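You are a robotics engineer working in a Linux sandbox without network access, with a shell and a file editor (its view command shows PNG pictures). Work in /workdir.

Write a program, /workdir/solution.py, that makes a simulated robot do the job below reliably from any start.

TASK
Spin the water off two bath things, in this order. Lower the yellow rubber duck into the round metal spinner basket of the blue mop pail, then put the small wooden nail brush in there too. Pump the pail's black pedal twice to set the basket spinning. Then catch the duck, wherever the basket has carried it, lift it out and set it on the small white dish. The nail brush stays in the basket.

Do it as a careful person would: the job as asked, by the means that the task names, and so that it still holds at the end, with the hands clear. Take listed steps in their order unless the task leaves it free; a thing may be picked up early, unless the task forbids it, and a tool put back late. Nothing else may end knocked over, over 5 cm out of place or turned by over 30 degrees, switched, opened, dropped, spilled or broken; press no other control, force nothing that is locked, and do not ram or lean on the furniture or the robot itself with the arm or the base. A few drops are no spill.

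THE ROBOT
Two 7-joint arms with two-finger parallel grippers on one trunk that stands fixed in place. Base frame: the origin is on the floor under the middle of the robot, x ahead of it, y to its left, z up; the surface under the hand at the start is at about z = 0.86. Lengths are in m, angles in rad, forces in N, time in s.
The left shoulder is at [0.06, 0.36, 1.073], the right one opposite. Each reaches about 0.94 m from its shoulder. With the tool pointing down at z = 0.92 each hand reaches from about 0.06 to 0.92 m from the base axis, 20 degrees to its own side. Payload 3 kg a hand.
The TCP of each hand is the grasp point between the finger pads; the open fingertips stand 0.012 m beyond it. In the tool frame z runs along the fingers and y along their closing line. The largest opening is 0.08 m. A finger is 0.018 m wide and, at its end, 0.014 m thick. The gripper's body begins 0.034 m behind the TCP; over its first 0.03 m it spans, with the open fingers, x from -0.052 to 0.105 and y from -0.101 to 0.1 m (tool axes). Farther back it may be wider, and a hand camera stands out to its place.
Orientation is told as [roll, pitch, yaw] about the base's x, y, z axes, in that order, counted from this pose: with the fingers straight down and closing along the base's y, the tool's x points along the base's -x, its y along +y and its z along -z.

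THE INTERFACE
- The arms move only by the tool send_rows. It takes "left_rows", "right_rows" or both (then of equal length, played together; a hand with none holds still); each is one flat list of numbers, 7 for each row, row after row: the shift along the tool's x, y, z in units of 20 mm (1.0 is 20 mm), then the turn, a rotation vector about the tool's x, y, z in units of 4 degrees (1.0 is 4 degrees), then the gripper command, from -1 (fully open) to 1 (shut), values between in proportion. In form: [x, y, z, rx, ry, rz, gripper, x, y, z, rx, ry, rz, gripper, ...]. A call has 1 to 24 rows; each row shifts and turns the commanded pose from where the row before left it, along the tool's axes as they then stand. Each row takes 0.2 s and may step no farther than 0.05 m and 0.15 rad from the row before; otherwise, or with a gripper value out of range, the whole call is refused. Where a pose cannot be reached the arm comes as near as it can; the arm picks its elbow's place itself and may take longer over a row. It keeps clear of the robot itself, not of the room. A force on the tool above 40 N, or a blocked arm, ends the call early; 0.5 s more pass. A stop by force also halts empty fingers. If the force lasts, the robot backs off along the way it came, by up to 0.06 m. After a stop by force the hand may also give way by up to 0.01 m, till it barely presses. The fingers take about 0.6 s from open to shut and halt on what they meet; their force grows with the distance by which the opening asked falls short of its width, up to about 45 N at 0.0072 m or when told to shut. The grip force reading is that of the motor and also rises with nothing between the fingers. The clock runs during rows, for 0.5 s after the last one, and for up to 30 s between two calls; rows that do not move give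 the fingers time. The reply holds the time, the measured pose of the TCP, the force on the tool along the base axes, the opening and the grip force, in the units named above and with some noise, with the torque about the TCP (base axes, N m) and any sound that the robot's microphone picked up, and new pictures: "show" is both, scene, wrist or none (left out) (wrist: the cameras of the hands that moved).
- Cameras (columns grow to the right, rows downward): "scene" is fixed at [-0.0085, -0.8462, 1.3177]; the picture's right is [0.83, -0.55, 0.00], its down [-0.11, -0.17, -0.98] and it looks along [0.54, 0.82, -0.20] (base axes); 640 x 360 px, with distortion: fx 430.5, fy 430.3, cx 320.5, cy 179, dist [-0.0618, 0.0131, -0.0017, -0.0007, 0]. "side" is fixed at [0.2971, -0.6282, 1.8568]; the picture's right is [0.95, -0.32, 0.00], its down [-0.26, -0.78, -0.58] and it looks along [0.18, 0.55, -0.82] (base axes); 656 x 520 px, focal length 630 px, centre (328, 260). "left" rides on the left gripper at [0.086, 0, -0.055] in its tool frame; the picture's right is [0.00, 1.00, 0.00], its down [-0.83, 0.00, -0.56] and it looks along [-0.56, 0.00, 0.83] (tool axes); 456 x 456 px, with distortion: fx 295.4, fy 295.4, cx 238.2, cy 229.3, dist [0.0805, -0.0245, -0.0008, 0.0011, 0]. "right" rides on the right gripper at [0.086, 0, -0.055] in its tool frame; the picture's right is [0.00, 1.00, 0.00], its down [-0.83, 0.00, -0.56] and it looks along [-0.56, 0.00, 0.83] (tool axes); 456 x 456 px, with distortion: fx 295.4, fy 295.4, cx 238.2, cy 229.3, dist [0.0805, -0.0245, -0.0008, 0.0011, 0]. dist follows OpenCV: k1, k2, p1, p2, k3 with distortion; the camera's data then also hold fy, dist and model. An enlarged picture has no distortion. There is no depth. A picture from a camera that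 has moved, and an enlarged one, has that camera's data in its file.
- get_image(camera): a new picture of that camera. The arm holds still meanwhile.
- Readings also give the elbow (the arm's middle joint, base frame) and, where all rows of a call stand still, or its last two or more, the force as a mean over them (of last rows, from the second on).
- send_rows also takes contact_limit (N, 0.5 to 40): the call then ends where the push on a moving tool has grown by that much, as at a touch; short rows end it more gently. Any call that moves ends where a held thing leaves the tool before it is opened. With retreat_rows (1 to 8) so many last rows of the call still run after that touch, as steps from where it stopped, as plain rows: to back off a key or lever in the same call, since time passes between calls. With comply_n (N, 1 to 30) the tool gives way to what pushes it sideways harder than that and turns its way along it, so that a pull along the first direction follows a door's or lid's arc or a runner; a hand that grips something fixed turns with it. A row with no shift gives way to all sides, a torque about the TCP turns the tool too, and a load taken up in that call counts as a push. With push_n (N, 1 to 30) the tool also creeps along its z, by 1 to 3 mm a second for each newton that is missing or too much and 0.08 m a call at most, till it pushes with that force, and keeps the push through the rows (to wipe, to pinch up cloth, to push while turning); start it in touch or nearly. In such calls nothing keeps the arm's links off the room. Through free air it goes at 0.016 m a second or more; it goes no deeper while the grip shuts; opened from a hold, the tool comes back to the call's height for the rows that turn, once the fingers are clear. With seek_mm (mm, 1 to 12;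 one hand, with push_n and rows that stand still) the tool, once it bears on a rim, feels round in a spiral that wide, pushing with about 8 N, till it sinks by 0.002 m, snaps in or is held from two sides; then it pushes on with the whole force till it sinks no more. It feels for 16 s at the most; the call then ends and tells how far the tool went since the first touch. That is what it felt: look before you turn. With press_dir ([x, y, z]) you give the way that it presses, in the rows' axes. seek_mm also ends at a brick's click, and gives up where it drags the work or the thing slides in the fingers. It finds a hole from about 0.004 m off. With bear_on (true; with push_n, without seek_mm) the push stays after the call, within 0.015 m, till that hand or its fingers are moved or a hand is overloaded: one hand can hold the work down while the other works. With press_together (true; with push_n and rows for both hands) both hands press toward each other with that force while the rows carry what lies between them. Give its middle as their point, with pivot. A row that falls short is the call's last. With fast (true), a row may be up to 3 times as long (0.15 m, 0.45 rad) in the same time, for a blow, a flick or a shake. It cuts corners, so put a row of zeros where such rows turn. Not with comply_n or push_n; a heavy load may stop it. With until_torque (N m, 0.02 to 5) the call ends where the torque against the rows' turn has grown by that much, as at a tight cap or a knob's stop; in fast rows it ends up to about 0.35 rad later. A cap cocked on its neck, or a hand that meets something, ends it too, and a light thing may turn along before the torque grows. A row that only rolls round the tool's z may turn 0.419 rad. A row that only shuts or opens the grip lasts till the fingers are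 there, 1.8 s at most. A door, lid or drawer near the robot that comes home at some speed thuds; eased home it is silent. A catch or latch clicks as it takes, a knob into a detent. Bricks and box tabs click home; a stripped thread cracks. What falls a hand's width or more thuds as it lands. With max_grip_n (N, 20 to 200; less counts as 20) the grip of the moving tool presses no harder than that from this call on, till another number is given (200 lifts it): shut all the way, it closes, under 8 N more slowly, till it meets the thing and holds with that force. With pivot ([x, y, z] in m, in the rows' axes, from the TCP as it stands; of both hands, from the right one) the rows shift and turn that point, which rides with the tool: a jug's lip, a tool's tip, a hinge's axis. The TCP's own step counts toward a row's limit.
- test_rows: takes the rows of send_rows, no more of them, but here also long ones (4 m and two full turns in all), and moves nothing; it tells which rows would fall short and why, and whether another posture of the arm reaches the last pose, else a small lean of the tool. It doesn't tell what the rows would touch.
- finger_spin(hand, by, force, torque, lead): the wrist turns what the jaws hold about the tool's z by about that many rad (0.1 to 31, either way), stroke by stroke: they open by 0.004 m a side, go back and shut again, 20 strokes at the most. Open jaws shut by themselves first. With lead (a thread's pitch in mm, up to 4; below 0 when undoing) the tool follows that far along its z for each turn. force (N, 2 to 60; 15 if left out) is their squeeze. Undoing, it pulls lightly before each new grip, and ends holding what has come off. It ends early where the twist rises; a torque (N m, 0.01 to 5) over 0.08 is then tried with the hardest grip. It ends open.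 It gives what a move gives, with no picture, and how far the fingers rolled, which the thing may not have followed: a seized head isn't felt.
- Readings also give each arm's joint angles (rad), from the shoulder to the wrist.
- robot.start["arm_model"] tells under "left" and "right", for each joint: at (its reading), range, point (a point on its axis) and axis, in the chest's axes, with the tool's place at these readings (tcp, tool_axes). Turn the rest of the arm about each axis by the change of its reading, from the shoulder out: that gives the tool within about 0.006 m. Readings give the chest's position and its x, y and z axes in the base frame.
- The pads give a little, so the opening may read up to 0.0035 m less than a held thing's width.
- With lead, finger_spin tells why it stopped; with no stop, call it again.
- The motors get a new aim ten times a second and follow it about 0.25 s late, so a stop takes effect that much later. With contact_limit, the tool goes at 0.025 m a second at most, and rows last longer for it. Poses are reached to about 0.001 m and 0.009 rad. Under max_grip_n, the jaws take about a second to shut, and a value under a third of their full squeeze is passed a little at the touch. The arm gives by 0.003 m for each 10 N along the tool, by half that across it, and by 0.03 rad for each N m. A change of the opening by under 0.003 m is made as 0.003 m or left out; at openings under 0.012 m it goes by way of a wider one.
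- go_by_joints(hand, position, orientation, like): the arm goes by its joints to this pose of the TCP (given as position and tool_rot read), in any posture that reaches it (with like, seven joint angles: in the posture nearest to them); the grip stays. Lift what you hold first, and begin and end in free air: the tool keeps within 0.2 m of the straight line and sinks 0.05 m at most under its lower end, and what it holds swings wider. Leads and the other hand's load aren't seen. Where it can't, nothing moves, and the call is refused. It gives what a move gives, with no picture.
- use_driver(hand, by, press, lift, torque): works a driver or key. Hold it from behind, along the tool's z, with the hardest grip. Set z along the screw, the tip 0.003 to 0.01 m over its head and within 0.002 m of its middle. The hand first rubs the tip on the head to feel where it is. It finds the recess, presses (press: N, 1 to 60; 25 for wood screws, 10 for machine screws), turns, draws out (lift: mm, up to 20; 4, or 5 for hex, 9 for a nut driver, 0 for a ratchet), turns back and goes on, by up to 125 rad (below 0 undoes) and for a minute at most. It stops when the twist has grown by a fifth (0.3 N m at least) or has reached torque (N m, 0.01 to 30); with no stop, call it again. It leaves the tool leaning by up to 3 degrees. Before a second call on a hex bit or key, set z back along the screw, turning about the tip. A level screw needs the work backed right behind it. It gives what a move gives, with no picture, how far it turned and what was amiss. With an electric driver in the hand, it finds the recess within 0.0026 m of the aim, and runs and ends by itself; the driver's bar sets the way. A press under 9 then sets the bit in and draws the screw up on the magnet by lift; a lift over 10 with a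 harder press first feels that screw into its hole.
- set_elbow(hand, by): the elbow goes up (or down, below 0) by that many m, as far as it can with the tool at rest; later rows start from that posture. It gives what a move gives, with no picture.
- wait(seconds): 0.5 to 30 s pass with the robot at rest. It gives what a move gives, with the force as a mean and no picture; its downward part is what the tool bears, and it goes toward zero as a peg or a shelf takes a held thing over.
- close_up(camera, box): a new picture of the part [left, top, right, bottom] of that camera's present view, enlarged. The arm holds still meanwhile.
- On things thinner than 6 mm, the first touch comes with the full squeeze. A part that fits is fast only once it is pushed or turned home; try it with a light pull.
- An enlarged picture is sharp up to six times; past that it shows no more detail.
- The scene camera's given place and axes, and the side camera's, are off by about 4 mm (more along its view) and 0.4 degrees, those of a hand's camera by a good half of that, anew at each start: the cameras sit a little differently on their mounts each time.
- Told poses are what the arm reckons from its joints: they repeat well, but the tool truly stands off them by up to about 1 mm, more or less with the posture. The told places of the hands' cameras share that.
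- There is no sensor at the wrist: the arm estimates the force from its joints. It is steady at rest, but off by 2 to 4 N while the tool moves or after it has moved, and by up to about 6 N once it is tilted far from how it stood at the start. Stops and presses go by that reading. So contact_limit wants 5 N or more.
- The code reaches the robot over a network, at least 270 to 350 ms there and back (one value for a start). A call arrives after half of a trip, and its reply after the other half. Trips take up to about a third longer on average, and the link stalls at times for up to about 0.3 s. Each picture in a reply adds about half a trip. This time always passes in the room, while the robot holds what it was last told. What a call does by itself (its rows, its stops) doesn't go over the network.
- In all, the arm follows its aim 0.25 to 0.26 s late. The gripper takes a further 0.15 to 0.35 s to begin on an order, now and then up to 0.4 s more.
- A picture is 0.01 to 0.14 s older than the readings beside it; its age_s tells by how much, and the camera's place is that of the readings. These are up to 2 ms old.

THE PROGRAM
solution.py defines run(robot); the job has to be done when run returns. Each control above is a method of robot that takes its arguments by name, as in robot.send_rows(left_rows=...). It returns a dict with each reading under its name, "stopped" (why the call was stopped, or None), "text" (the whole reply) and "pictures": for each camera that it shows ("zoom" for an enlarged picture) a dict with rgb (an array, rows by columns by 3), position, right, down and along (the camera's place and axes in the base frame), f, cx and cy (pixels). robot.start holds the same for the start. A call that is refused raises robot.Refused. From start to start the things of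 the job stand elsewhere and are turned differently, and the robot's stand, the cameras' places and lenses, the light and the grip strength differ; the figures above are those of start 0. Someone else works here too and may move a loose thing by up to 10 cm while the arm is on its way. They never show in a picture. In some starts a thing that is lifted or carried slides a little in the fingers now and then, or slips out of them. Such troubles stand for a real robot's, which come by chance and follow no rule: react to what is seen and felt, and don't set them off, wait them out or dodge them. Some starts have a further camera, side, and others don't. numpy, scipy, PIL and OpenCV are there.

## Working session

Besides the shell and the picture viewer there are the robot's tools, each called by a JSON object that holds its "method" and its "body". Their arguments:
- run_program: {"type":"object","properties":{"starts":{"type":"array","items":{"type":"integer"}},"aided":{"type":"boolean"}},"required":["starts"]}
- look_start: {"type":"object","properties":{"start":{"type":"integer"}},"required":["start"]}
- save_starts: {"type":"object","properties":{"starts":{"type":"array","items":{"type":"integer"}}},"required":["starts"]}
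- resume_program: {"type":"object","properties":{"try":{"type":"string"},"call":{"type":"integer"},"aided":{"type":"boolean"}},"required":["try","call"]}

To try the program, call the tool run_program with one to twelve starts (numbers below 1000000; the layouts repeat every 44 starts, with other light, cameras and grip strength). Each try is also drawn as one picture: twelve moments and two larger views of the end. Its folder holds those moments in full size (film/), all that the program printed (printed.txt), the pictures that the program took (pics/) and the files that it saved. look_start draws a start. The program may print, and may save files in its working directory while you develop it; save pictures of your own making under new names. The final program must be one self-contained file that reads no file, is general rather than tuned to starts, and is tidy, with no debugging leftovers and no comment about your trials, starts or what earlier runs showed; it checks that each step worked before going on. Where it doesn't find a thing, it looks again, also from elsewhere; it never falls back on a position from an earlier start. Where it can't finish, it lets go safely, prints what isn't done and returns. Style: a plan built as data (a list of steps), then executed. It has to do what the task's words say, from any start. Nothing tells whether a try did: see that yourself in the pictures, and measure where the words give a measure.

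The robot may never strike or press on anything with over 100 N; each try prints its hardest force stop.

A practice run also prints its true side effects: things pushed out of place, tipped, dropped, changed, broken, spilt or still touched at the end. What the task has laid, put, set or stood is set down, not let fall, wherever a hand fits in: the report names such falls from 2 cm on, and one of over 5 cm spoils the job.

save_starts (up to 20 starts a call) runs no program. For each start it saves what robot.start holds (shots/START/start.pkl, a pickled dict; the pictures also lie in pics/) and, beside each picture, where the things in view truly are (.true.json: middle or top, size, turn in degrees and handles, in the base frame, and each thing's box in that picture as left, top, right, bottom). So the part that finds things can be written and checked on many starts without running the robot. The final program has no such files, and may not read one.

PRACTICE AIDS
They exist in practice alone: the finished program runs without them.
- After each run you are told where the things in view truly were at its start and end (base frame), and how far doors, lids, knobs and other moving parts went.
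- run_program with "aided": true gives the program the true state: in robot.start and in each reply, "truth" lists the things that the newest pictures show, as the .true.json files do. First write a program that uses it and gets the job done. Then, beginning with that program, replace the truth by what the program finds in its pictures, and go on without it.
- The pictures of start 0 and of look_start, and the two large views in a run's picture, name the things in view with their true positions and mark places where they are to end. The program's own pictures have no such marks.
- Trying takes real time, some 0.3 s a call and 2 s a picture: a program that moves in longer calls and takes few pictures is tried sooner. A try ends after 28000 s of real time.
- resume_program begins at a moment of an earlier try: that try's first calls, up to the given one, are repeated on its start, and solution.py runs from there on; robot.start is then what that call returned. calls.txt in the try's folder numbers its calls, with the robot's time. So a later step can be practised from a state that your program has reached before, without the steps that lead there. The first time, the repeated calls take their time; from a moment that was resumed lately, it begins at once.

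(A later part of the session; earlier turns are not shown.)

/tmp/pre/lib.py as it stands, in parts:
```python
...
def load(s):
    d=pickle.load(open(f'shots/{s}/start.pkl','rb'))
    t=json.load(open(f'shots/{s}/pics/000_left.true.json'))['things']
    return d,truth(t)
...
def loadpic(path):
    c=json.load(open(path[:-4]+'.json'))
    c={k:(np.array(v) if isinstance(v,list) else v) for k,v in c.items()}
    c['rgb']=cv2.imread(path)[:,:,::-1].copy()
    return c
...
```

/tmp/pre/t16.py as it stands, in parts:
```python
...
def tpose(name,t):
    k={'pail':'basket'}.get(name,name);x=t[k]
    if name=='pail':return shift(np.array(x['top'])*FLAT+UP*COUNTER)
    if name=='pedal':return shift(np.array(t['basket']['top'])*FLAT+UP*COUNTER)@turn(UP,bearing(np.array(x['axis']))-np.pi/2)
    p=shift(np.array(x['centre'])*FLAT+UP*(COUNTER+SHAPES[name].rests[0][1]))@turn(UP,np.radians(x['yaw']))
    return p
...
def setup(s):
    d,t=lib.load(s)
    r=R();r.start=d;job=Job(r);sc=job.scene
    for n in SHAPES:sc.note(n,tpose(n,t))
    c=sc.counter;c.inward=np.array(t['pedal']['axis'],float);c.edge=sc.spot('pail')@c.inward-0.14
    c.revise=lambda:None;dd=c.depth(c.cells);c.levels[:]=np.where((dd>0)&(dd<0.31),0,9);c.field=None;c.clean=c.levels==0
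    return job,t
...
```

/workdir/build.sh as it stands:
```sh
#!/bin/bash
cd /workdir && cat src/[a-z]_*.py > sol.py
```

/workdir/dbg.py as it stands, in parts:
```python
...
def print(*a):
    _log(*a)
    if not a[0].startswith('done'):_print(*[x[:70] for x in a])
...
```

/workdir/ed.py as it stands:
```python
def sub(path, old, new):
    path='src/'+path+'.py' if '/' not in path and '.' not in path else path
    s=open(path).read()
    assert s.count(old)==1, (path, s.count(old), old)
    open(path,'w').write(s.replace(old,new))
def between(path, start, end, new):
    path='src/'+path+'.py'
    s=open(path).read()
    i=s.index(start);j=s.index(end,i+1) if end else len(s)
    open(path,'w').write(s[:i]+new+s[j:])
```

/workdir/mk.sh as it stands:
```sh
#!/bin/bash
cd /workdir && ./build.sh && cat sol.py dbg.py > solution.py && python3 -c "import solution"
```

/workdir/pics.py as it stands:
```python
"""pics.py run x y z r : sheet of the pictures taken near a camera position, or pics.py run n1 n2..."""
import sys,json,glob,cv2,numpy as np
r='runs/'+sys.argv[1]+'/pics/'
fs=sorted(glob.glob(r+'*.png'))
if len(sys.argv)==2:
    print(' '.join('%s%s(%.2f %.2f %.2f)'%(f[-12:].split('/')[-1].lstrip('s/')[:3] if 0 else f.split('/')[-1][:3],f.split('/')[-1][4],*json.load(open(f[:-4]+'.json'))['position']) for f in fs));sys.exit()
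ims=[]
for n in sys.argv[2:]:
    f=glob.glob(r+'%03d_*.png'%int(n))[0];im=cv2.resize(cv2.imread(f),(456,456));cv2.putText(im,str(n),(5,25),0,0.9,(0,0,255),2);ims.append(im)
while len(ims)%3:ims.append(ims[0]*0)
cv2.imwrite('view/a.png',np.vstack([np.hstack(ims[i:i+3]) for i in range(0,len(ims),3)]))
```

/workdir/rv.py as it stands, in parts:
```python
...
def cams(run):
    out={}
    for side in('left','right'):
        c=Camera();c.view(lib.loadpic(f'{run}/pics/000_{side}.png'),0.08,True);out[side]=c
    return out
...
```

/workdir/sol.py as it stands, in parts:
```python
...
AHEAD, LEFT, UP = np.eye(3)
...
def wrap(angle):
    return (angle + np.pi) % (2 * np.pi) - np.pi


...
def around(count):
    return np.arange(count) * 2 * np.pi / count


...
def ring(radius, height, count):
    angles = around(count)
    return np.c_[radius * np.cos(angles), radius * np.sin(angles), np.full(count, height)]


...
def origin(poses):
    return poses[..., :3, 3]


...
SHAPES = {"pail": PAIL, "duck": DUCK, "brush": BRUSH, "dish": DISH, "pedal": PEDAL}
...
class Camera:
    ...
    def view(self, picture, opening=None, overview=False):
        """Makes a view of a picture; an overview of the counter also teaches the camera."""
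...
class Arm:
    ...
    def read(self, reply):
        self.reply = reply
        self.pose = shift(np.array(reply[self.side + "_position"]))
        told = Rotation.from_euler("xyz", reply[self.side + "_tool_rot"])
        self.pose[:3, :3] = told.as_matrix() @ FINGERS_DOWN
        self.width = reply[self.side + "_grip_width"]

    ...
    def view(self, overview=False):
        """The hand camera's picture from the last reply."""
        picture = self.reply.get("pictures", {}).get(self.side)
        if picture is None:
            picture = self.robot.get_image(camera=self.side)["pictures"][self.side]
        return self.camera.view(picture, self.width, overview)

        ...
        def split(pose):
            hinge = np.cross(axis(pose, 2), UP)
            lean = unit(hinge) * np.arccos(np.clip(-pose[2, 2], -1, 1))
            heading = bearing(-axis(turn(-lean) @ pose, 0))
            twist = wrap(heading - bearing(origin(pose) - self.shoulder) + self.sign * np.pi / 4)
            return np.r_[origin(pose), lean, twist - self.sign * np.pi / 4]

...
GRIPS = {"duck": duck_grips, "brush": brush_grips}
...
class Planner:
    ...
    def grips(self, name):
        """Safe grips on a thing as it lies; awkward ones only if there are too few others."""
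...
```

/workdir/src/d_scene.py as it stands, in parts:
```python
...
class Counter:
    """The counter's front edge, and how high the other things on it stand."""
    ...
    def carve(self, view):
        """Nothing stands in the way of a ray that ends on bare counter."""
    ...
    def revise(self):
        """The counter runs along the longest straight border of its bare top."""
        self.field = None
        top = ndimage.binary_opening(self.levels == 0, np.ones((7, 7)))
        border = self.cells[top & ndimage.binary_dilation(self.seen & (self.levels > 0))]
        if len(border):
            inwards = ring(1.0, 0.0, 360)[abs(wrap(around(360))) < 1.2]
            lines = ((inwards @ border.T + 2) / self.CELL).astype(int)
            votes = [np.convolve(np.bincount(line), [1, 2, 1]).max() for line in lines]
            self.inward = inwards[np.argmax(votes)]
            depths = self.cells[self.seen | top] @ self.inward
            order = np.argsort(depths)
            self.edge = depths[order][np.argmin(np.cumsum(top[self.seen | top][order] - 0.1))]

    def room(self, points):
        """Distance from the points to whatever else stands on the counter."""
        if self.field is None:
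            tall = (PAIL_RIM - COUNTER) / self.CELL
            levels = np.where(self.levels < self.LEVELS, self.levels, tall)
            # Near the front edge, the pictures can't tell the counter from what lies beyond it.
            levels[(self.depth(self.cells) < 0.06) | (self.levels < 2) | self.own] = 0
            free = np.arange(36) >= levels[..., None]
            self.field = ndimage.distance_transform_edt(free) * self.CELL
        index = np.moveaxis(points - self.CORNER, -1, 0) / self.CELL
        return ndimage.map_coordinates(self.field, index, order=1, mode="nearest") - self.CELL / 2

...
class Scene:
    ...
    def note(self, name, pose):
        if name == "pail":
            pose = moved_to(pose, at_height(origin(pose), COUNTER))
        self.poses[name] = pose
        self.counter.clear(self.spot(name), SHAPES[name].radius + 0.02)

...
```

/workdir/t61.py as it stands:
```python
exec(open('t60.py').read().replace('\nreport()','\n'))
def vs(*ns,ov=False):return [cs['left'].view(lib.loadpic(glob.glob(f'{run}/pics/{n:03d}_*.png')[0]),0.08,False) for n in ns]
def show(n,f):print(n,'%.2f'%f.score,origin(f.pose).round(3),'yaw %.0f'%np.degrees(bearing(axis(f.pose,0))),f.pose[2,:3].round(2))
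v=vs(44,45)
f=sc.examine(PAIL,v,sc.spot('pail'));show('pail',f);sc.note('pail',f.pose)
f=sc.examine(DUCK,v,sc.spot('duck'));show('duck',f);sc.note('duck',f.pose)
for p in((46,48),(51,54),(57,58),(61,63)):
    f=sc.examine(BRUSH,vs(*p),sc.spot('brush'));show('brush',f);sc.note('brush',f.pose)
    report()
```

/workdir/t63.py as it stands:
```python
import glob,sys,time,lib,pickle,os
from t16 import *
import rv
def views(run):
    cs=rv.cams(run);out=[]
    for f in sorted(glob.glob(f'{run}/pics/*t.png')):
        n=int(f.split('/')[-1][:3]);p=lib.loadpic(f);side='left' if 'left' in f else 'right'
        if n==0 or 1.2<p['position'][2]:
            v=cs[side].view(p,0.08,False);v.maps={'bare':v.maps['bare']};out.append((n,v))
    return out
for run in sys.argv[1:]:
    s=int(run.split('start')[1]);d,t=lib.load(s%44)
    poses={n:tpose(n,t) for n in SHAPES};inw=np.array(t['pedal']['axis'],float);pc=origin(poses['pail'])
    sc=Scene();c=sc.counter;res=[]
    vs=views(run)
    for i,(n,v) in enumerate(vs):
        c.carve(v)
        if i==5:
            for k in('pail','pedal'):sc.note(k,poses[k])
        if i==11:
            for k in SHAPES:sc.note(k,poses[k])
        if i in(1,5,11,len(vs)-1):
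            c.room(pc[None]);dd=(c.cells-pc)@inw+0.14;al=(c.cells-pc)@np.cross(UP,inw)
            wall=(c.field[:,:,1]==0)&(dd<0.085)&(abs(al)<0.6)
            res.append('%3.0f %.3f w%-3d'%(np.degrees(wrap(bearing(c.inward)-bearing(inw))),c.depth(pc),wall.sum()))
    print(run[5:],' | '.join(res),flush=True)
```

View /workdir/view/a.png

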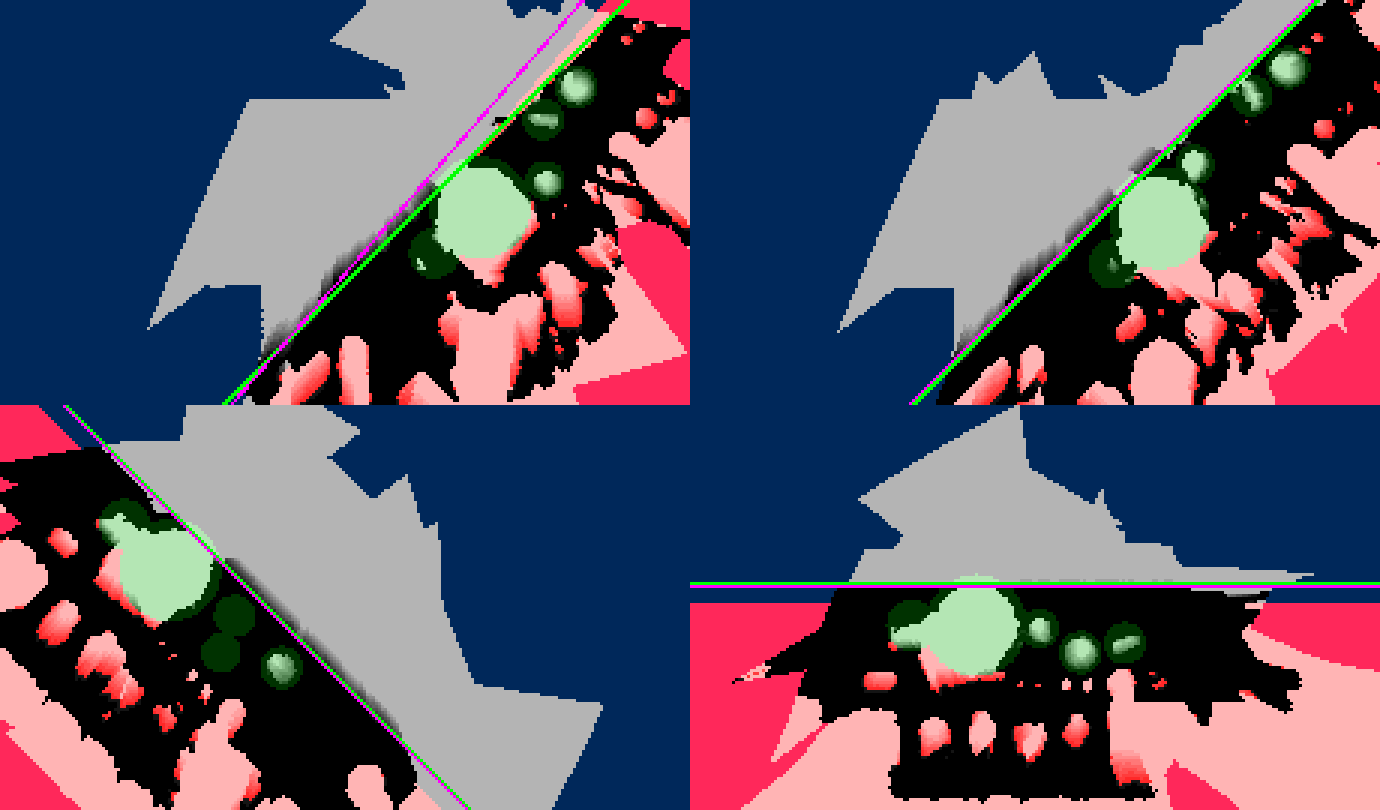

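```bash
cd /workdir && ls -d runs/03[3-9]* runs/04* | wc -l; mkdir -p maps; cat > t65.py <<'E'
exec(open('t63.py').read().split('for run in sys.argv')[0])
import json
for run in sys.argv[1:]:
    s=int(run.split('start')[1]);d,t=lib.load(s%44)
    poses={n:tpose(n,t) for n in SHAPES};inw=np.array(t['pedal']['axis'],float);pc=origin(poses['pail'])
    fs=sorted(glob.glob(f'{run}/pics/*t.png'))
    if len(fs)<10 or not os.path.exists(f'{run}/pics/000_left.png'):continue
    cs=rv.cams(run);c=Counter();c.revise=lambda:None;snaps=[]
    for f in fs:
        n=int(f.split('/')[-1][:3]);p=lib.loadpic(f);side='left' if 'left' in f else 'right'
        if n and p['position'][2]<1.15:
            if not snaps:snaps.append((c.levels.copy(),c.seen.copy()))
            continue
        c.carve(cs[side].view(p,0.08,False))
    snaps.append((c.levels.copy(),c.seen.copy()))
    pickle.dump((snaps,poses,inw,pc),open('maps/'+run[5:]+'.pkl','wb'))
E
L=($(ls -d runs/03[3-9]* runs/04*)); n=${#L[@]}; (timeout 560 python3 t65.py ${L[@]:0:$((n/2))} & timeout 560 python3 t65.py ${L[@]:$((n/2))}; wait); ls maps | wc -l
```

```text
41
40
```

```bash
cd /workdir && cat > t66.py <<'E'
import glob,pickle,sys
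from sol import *
C=Counter();cells=C.cells
def fit(levels,seen,kernel,share,open_=7):
    top=ndimage.binary_opening(levels==0,np.ones((open_,open_)))
    border=cells[top&ndimage.binary_dilation(seen&(levels>0))]
    inwards=ring(1.0,0.0,360)[abs(wrap(around(360)))<1.2]
    lines=((inwards@border.T+2)/0.01).astype(int)
    votes=[np.convolve(np.bincount(l),kernel).max() for l in lines]
    inward=inwards[np.argmax(votes)]
    depths=cells[seen|top]@inward;order=np.argsort(depths)
    return inward,depths[order][np.argmin(np.cumsum(top[seen|top][order]-share))]
data=[(f[5:-4],pickle.load(open(f,'rb'))) for f in sorted(glob.glob('maps/*.pkl'))]
for kernel in([1,2,1],[1,1],[1]):
  for share in(0.1,0.2,0.3,0.4):
    errs=[];names=[]
    for name,(snaps,poses,inw,pc) in data:
        for lv,seen in snaps:
            i,e=fit(lv,seen,kernel,share)
            pts=pc-0.14*inw+np.outer([-0.25,0,0.55],np.cross(UP,inw))
            errs.append(pts@i-e);names.append(name)
    errs=np.array(errs);w=abs(errs-np.median(errs)).max(axis=1)
    print(kernel,share,'median %.3f min %.3f max %.3f'%(np.median(errs),errs.min(),errs.max()),[(names[k],errs[k].round(3).tolist()) for k in np.argsort(-w)[:3]])
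E
python3 t66.py
```

```text
[1, 2, 1] 0.1 median -0.010 min -0.020 max 0.092 [('042_start17', [0.036, 0.054, 0.092]), ('043_start105', [0.013, 0.026, 0.055]), ('042_start29', [0.009, 0.009, 0.009])]
[1, 2, 1] 0.2 median -0.010 min -0.020 max 0.072 [('042_start17', [0.016, 0.033, 0.072]), ('043_start105', [0.005, 0.018, 0.047]), ('043_start103', [0.009, 0.005, -0.005])]
[1, 2, 1] 0.3 median -0.010 min -0.900 max 0.060 [('042_start35', [-0.9, -0.9, -0.9]), ('038_start1', [-0.85, -0.85, -0.85]), ('038_start1', [-0.85, -0.85, -0.85])]
[1, 2, 1] 0.4 median -0.850 min -0.992 max 0.005 [('043_start105', [-0.037, -0.024, 0.005]), ('043_start111', [0.0, 0.0, 0.0]), ('033_start78', [-0.002, -0.006, -0.016])]
[1, 1] 0.1 median -0.010 min -0.020 max 0.092 [('042_start17', [0.036, 0.054, 0.092]), ('043_start105', [0.013, 0.026, 0.055]), ('042_start35', [0.037, 0.019, -0.019])]
[1, 1] 0.2 median -0.010 min -0.064 max 0.072 [('042_start17', [0.016, 0.033, 0.072]), ('043_start105', [0.005, 0.018, 0.047]), ('042_start35', [-0.008, -0.026, -0.064])]
[1, 1] 0.3 median -0.010 min -1.006 max 0.060 [('042_start35', [-0.95, -0.968, -1.006]), ('038_start1', [-0.85, -0.85, -0.85]), ('038_start1', [-0.85, -0.85, -0.85])]
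[1, 1] 0.4 median -0.850 min -1.006 max 0.005 [('043_start105', [-0.037, -0.024, 0.005]), ('043_start111', [0.0, 0.0, 0.0]), ('033_start78', [-0.002, -0.006, -0.016])]
[1] 0.1 median -0.010 min -0.020 max 0.092 [('042_start17', [0.036, 0.054, 0.092]), ('042_start29', [0.009, 0.009, 0.009]), ('042_start29', [0.009, 0.009, 0.009])]
[1] 0.2 median -0.010 min -0.020 max 0.072 [('042_start17', [0.016, 0.033, 0.072]), ('043_start103', [0.009, 0.005, -0.005]), ('043_start103', [-0.006, -0.001, 0.008])]
[1] 0.3 median -0.010 min -0.900 max 0.060 [('042_start35', [-0.9, -0.9, -0.9]), ('038_start1', [-0.85, -0.85, -0.85]), ('038_start1', [-0.85, -0.85, -0.85])]
[1] 0.4 median -0.850 min -0.992 max 0.000 [('043_start111', [0.0, 0.0, 0.0]), ('043_start103', [-0.016, -0.012, -0.002]), ('033_start83', [-0.018, -0.013, -0.004])]
```

```bash
cd /workdir && cat > /tmp/e.py <<'E'
import sys;sys.path.insert(0,'/workdir')
from ed import *
sub('d_scene','''            # Near the front edge, the pictures can't tell the counter from what lies beyond it.
            levels[(self.depth(self.cells) < 0.06) | (self.levels < 2) | self.own] = 0
''','''            # What isn't bare and runs into the front edge is the drop beyond it, not a thing.
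            depth = self.depth(self.cells)
            drop = ndimage.binary_propagation(depth < 0.04, mask=(levels > 0) & (depth < 0.11))
            levels[drop | (levels < 2) | self.own] = 0
''')
sub('d_scene','''            self.edge = depths[order][np.argmin(np.cumsum(top[self.seen | top][order] - 0.1))]
''','''            first = np.argmin(np.cumsum(top[self.seen | top][order] - 0.18))
            self.edge = depths[order][first] - self.CELL
''')
E
python3 /tmp/e.py; ./build.sh; cat > t67.py <<'E'
import glob,pickle,sys
from t16 import *
for f in sorted(glob.glob('maps/*.pkl'))[int(sys.argv[1])::2]:
    snaps,poses,inw,pc=pickle.load(open(f,'rb'));s=int(f[:-4].split('start')[1])
    job,t=setup(s%44);sc=job.scene;pl=job.planner
    def best():
        out=[]
        for n in GRIPS:
            gs=[g.cost for g in pl.grips(n)];out.append(min(gs,default=np.inf))
        return out
    a=best()
    c=sc.counter=Counter();c.levels,c.seen=snaps[0];c.revise()
    for k in SHAPES:sc.note(k,poses[k])
    c.room(pc[None]);dd=(c.cells-pc)@inw+0.14;al=(c.cells-pc)@np.cross(UP,inw)
    wall=(c.field[:,:,1]==0)&(dd<0.1)&(al<0.6)&(al>-0.35)
    print(f[5:-4],'depth %.3f wall %d'%(c.depth(pc),wall.sum()),np.round(a,1),np.round(best(),1),flush=True)
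E
(python3 t67.py 0 > /tmp/a.txt & python3 t67.py 1 > /tmp/b.txt; wait); sort /tmp/a.txt /tmp/b.txt
```

```text
033_start76 depth 0.144 wall 0 [0.3 0.1] [0.3 0.1]
033_start77 depth 0.130 wall 0 [0.5 0. ] [0.3 0. ]
033_start78 depth 0.142 wall 0 [0.2 0. ] [0.2 0. ]
033_start80 depth 0.140 wall 0 [0.1 1.4] [0.1 1.4]
033_start83 depth 0.138 wall 0 [1. 0.] [1.5 0. ]
033_start85 depth 0.150 wall 0 [0.1 0.1] [0.1 0.1]
033_start86 depth 0.140 wall 0 [0.1 0. ] [0.1 0. ]
033_start87 depth 0.140 wall 0 [0. 0.] [0. 0.]
034_start1 depth 0.140 wall 0 [0.  0.1] [0.  0.1]
034_start24 depth 0.130 wall 0 [0. 2.] [0. 2.]
035_start1 depth 0.140 wall 0 [0.  0.1] [0.  0.1]
035_start24 depth 0.140 wall 0 [0. 2.] [0. 2.]
036_start1 depth 0.140 wall 0 [0.  0.1] [0.  0.1]
036_start16 depth 0.130 wall 0 [0.  1.3] [0.  1.3]
037_start1 depth 0.140 wall 0 [0.  0.1] [0.  0.1]
037_start16 depth 0.130 wall 0 [0.  1.3] [0.  1.3]
038_start1 depth 0.150 wall 0 [0.  0.1] [0.  0.1]
038_start16 depth 0.130 wall 0 [0.  1.3] [0.  1.3]
039_start1 depth 0.150 wall 0 [0.  0.1] [0.  0.1]
039_start24 depth 0.140 wall 0 [0. 2.] [0. 2.]
040_start1 depth 0.150 wall 0 [0.  0.1] [0.  0.1]
040_start24 depth 0.140 wall 0 [0. 2.] [0. 2.]
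042_start17 depth 0.191 wall 0 [1.8 0.5] [2.8 0.5]
042_start21 depth 0.140 wall 0 [0.3 0.4] [0.3 0.4]
042_start29 depth 0.153 wall 0 [1.3 0.5] [1.3 0.5]
042_start35 depth 0.140 wall 0 [2.6 0. ] [2. 0.]
042_start86 depth 0.140 wall 0 [0.1 0. ] [0.1 0. ]
042_start9 depth 0.140 wall 0 [0.2 0. ] [0.2 0. ]
043_start100 depth 0.140 wall 0 [0.4 0. ] [0.4 0. ]
043_start101 depth 0.140 wall 0 [2.2 0.1] [1.8 0.1]
043_start102 depth 0.140 wall 0 [0.8 0. ] [0.6 0. ]
043_start103 depth 0.155 wall 0 [0.  2.3] [0.  2.3]
043_start104 depth 0.140 wall 0 [0.  1.3] [0.  1.3]
043_start105 depth 0.169 wall 0 [1.8 0.5] [2.2 0.5]
043_start106 depth 0.146 wall 0 [0.3 0.5] [0.1 0.5]
043_start107 depth 0.140 wall 0 [0.8 0.6] [0.8 0.3]
043_start108 depth 0.150 wall 0 [0.8 0.2] [0.8 0.2]
043_start109 depth 0.130 wall 0 [0.3 0.4] [0.3 0.4]
043_start110 depth 0.130 wall 0 [1.2 0. ] [1. 0.]
043_start111 depth 0.150 wall 0 [0.7 0. ] [0.6 0. ]
```

```bash
cd /workdir && python3 t61.py | tail -12; cat runs/043_start103/printed.txt; python3 pics.py 043_start103; python3 t16.py 15
```

```text
brush 0.70 [0.404 0.104 0.877] yaw -32 [-0. -0.  1.]
514 grips [np.float64(1.2), np.float64(1.4), np.float64(1.5), np.float64(1.5), np.float64(1.6), np.float64(1.7), np.float64(1.7), np.float64(1.7)]
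r c 1.7 lean0.45 sp0.54 tw-0.1 None
brush 0.73 [0.405 0.104 0.877] yaw -31 [0. 0. 1.]
523 grips [np.float64(1.2), np.float64(1.6), np.float64(1.6), np.float64(1.6), np.float64(1.7), np.float64(1.7), np.float64(1.7), np.float64(1.8)]
r c 1.7 lean0.45 sp0.54 tw-0.0 None
brush 0.67 [0.404 0.103 0.877] yaw -32 [0. 0. 1.]
505 grips [np.float64(1.2), np.float64(1.4), np.float64(1.5), np.float64(1.5), np.float64(1.6), np.float64(1.7), np.float64(1.7), np.float64(1.7)]
r c 1.7 lean0.45 sp0.54 tw-0.1 None
brush 0.70 [0.405 0.104 0.877] yaw -31 [0. 0. 1.]
521 grips [np.float64(1.2), np.float64(1.6), np.float64(1.7), np.float64(1.7), np.float64(1.7), np.float64(1.7), np.float64(1.7), np.float64(1.8)]
r c 1.7 lean0.45 sp0.54 tw-0.0 None
done: find the things
done: lower the duck into the basket
put the brush into the basket: the hand met something on its way down; trying again
done: put the brush into the basket
done: pump the pedal twice and let the basket spin
done: set the duck on the dish
done: leave the brush in the basket
done: take the hands away
000l(0.33 0.24 1.39) 000r(0.36 -0.18 1.36) 000s(0.09 -0.63 1.47) 000s(0.23 0.73 2.16) 002l(0.58 -0.02 1.22) 006l(0.76 -0.12 1.26) 009l(0.51 -0.19 1.20) 015r(0.71 -0.39 1.26) 016r(0.54 0.01 1.24) 020r(0.73 0.10 1.26) 021r(0.53 0.11 1.21) 025l(0.60 0.46 1.25) 026l(0.58 0.29 1.25) 028l(0.72 0.29 1.25) 033l(0.63 0.31 1.05) 035l(0.63 0.30 0.98) 038l(0.63 0.31 1.01) 042l(0.77 -0.12 1.27) 045l(0.77 -0.12 1.12) 052l(0.76 -0.12 1.26) 053l(0.75 -0.12 1.26) 054l(0.79 0.07 1.25) 056l(0.71 0.20 1.25) 061l(0.69 0.07 1.05) 063l(0.69 0.06 0.98) 065l(0.69 0.07 1.00) 071l(0.79 -0.13 1.27) 074l(0.80 -0.13 1.17) 077l(0.77 -0.14 1.27) 080l(0.78 -0.15 1.13) 086l(0.76 -0.12 1.27) 087l(0.75 -0.12 1.26) 092r(0.65 -0.31 1.25) 093r(0.73 -0.40 1.25) 097r(0.73 -0.46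 1.08) 106r(0.64 -0.18 1.24) 107r(0.64 -0.18 1.24) 108r(0.64 -0.18 1.24) 110r(0.79 -0.14 1.25) 111r(0.79 -0.06 1.25) 121l(0.76 -0.13 1.17) 124l(0.77 -0.13 1.11) 128l(0.79 0.41 1.02) 131l(0.79 0.41 1.00) 137l(0.80 0.41 1.25) 138l(0.69 0.51 1.25) 140l(0.75 -0.12 1.26) 141l(0.76 -0.12 1.26)
15 duck   {legs 4/32H d0.15 r0.27 z0.99 0.1s} [l c 0.2 lean0.15 sp0.53 tw-0.2 sk  0 > l c 1.6 lean0.15 sp0.68 tw-2.3 6.1s] r0.050 f0 fall0.001
15 brush  {legs 3/59H d0.17 r0.25 z0.97 0.1s} [l c 2.8 lean0.45 sp0.63 tw 1.9 sk 30 > l c 5.7 lean0.30 sp0.70 tw-2.6 5.9s] r0.046 f-18 fall0.023
15 pedal r c 1.4 lean0.30 sp0.60 tw 1.0
15 out    {legs 35H/14 d0.17 r0.27 z0.97 0.1s} [l c 1.3 lean0.15 sp0.69 tw-1.9 sk -0 > l c 0.3 lean0.15 sp0.53 tw-1.8 1.5s]
```

View /workdir/runs/043_start103/film.png

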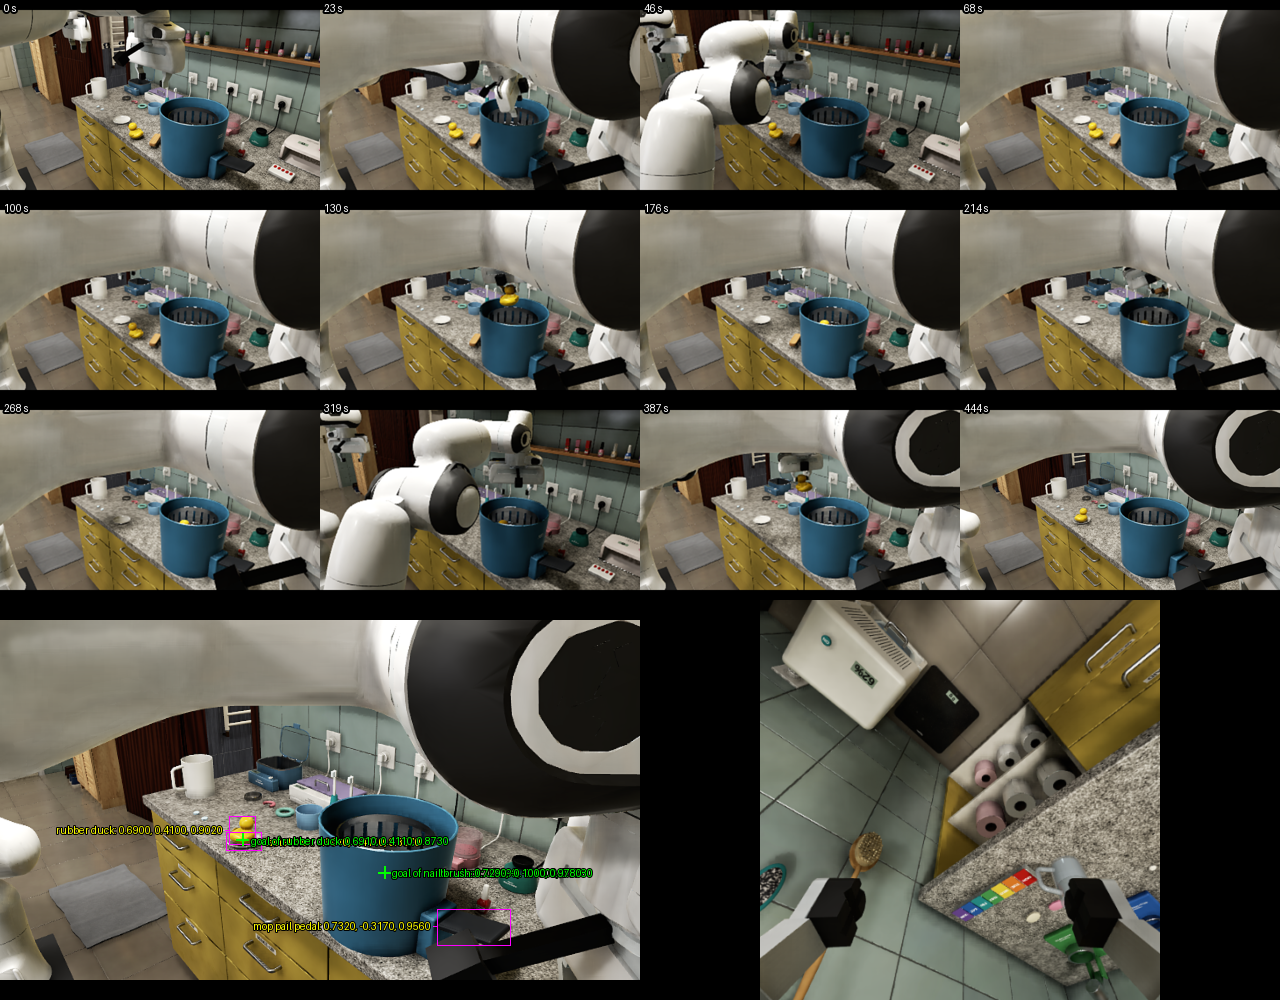

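```bash
cd /workdir && sed -n 70,86p runs/043_start103/calls.txt; python3 pics.py 043_start103 65 71 74 77 80 86
```

```text
70 289.0 s set_elbow
71 295.7 s send_rows
72 299.4 s send_rows
73 301.3 s send_rows
74 303.0 s send_rows
75 304.9 s send_rows
76 306.0 s send_rows
77 308.5 s send_rows
78 311.3 s send_rows
79 314.6 s send_rows
80 316.7 s send_rows
81 318.8 s send_rows
82 323.6 s send_rows
83 327.0 s send_rows
84 343.5 s send_rows
85 349.2 s send_rows
86 351.1 s send_rows
```

View /workdir/view/a.png

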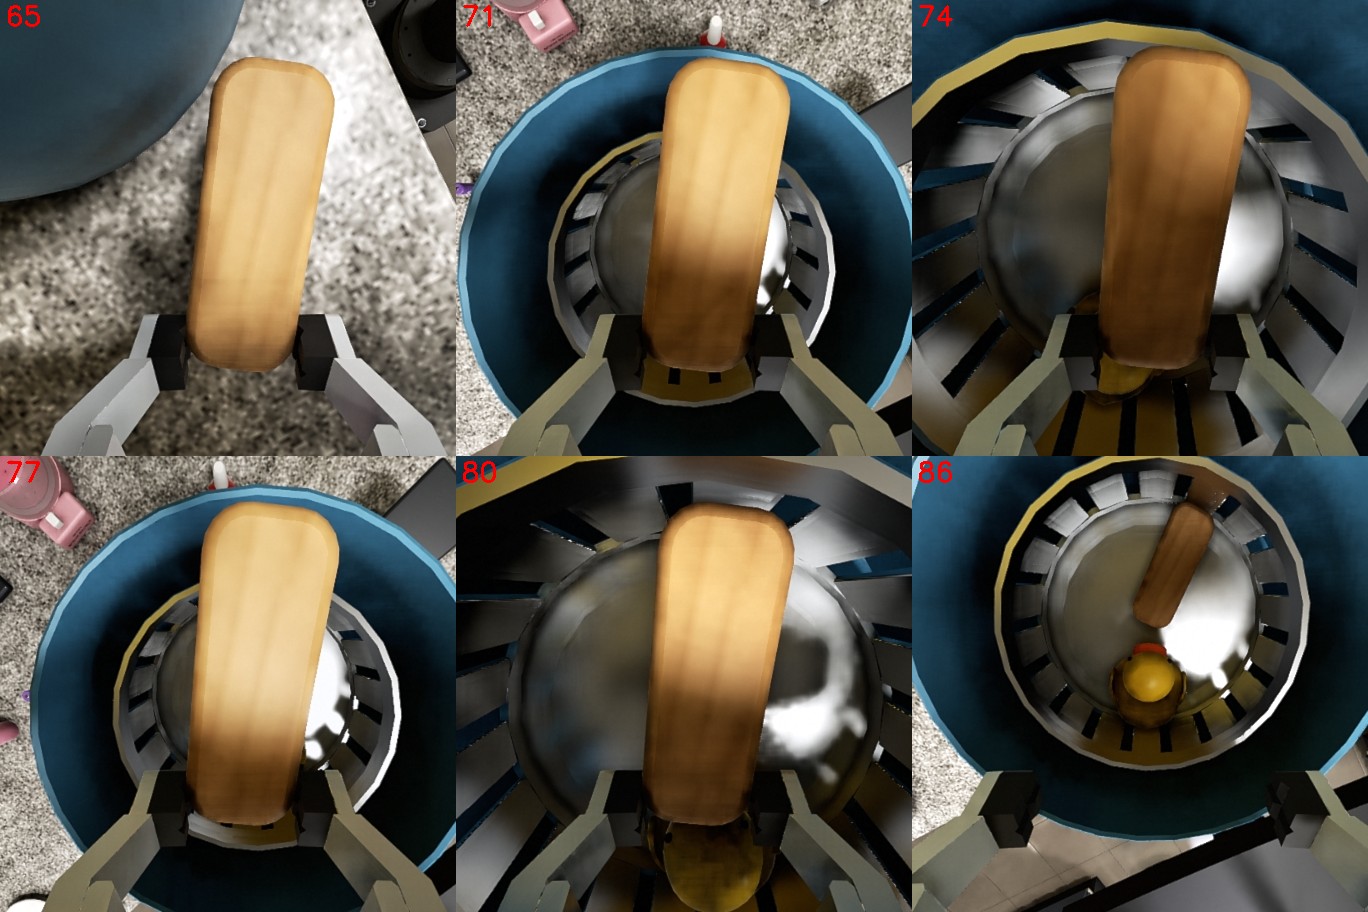

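```bash
cd /workdir && cp -r src src_044 && ./mk.sh && cat lg.sh
```

```text
#!/bin/bash
# short log of a run
cut -c1-${W:-175} runs/$1/log.txt | grep -v "TEXT.*out of reach\|search\|mount\|swivel\| look \|transfer\|lower to\|track \|NOTE pail\| pedal \| off \|in hand\|fingers (0.0[1-9]"
```

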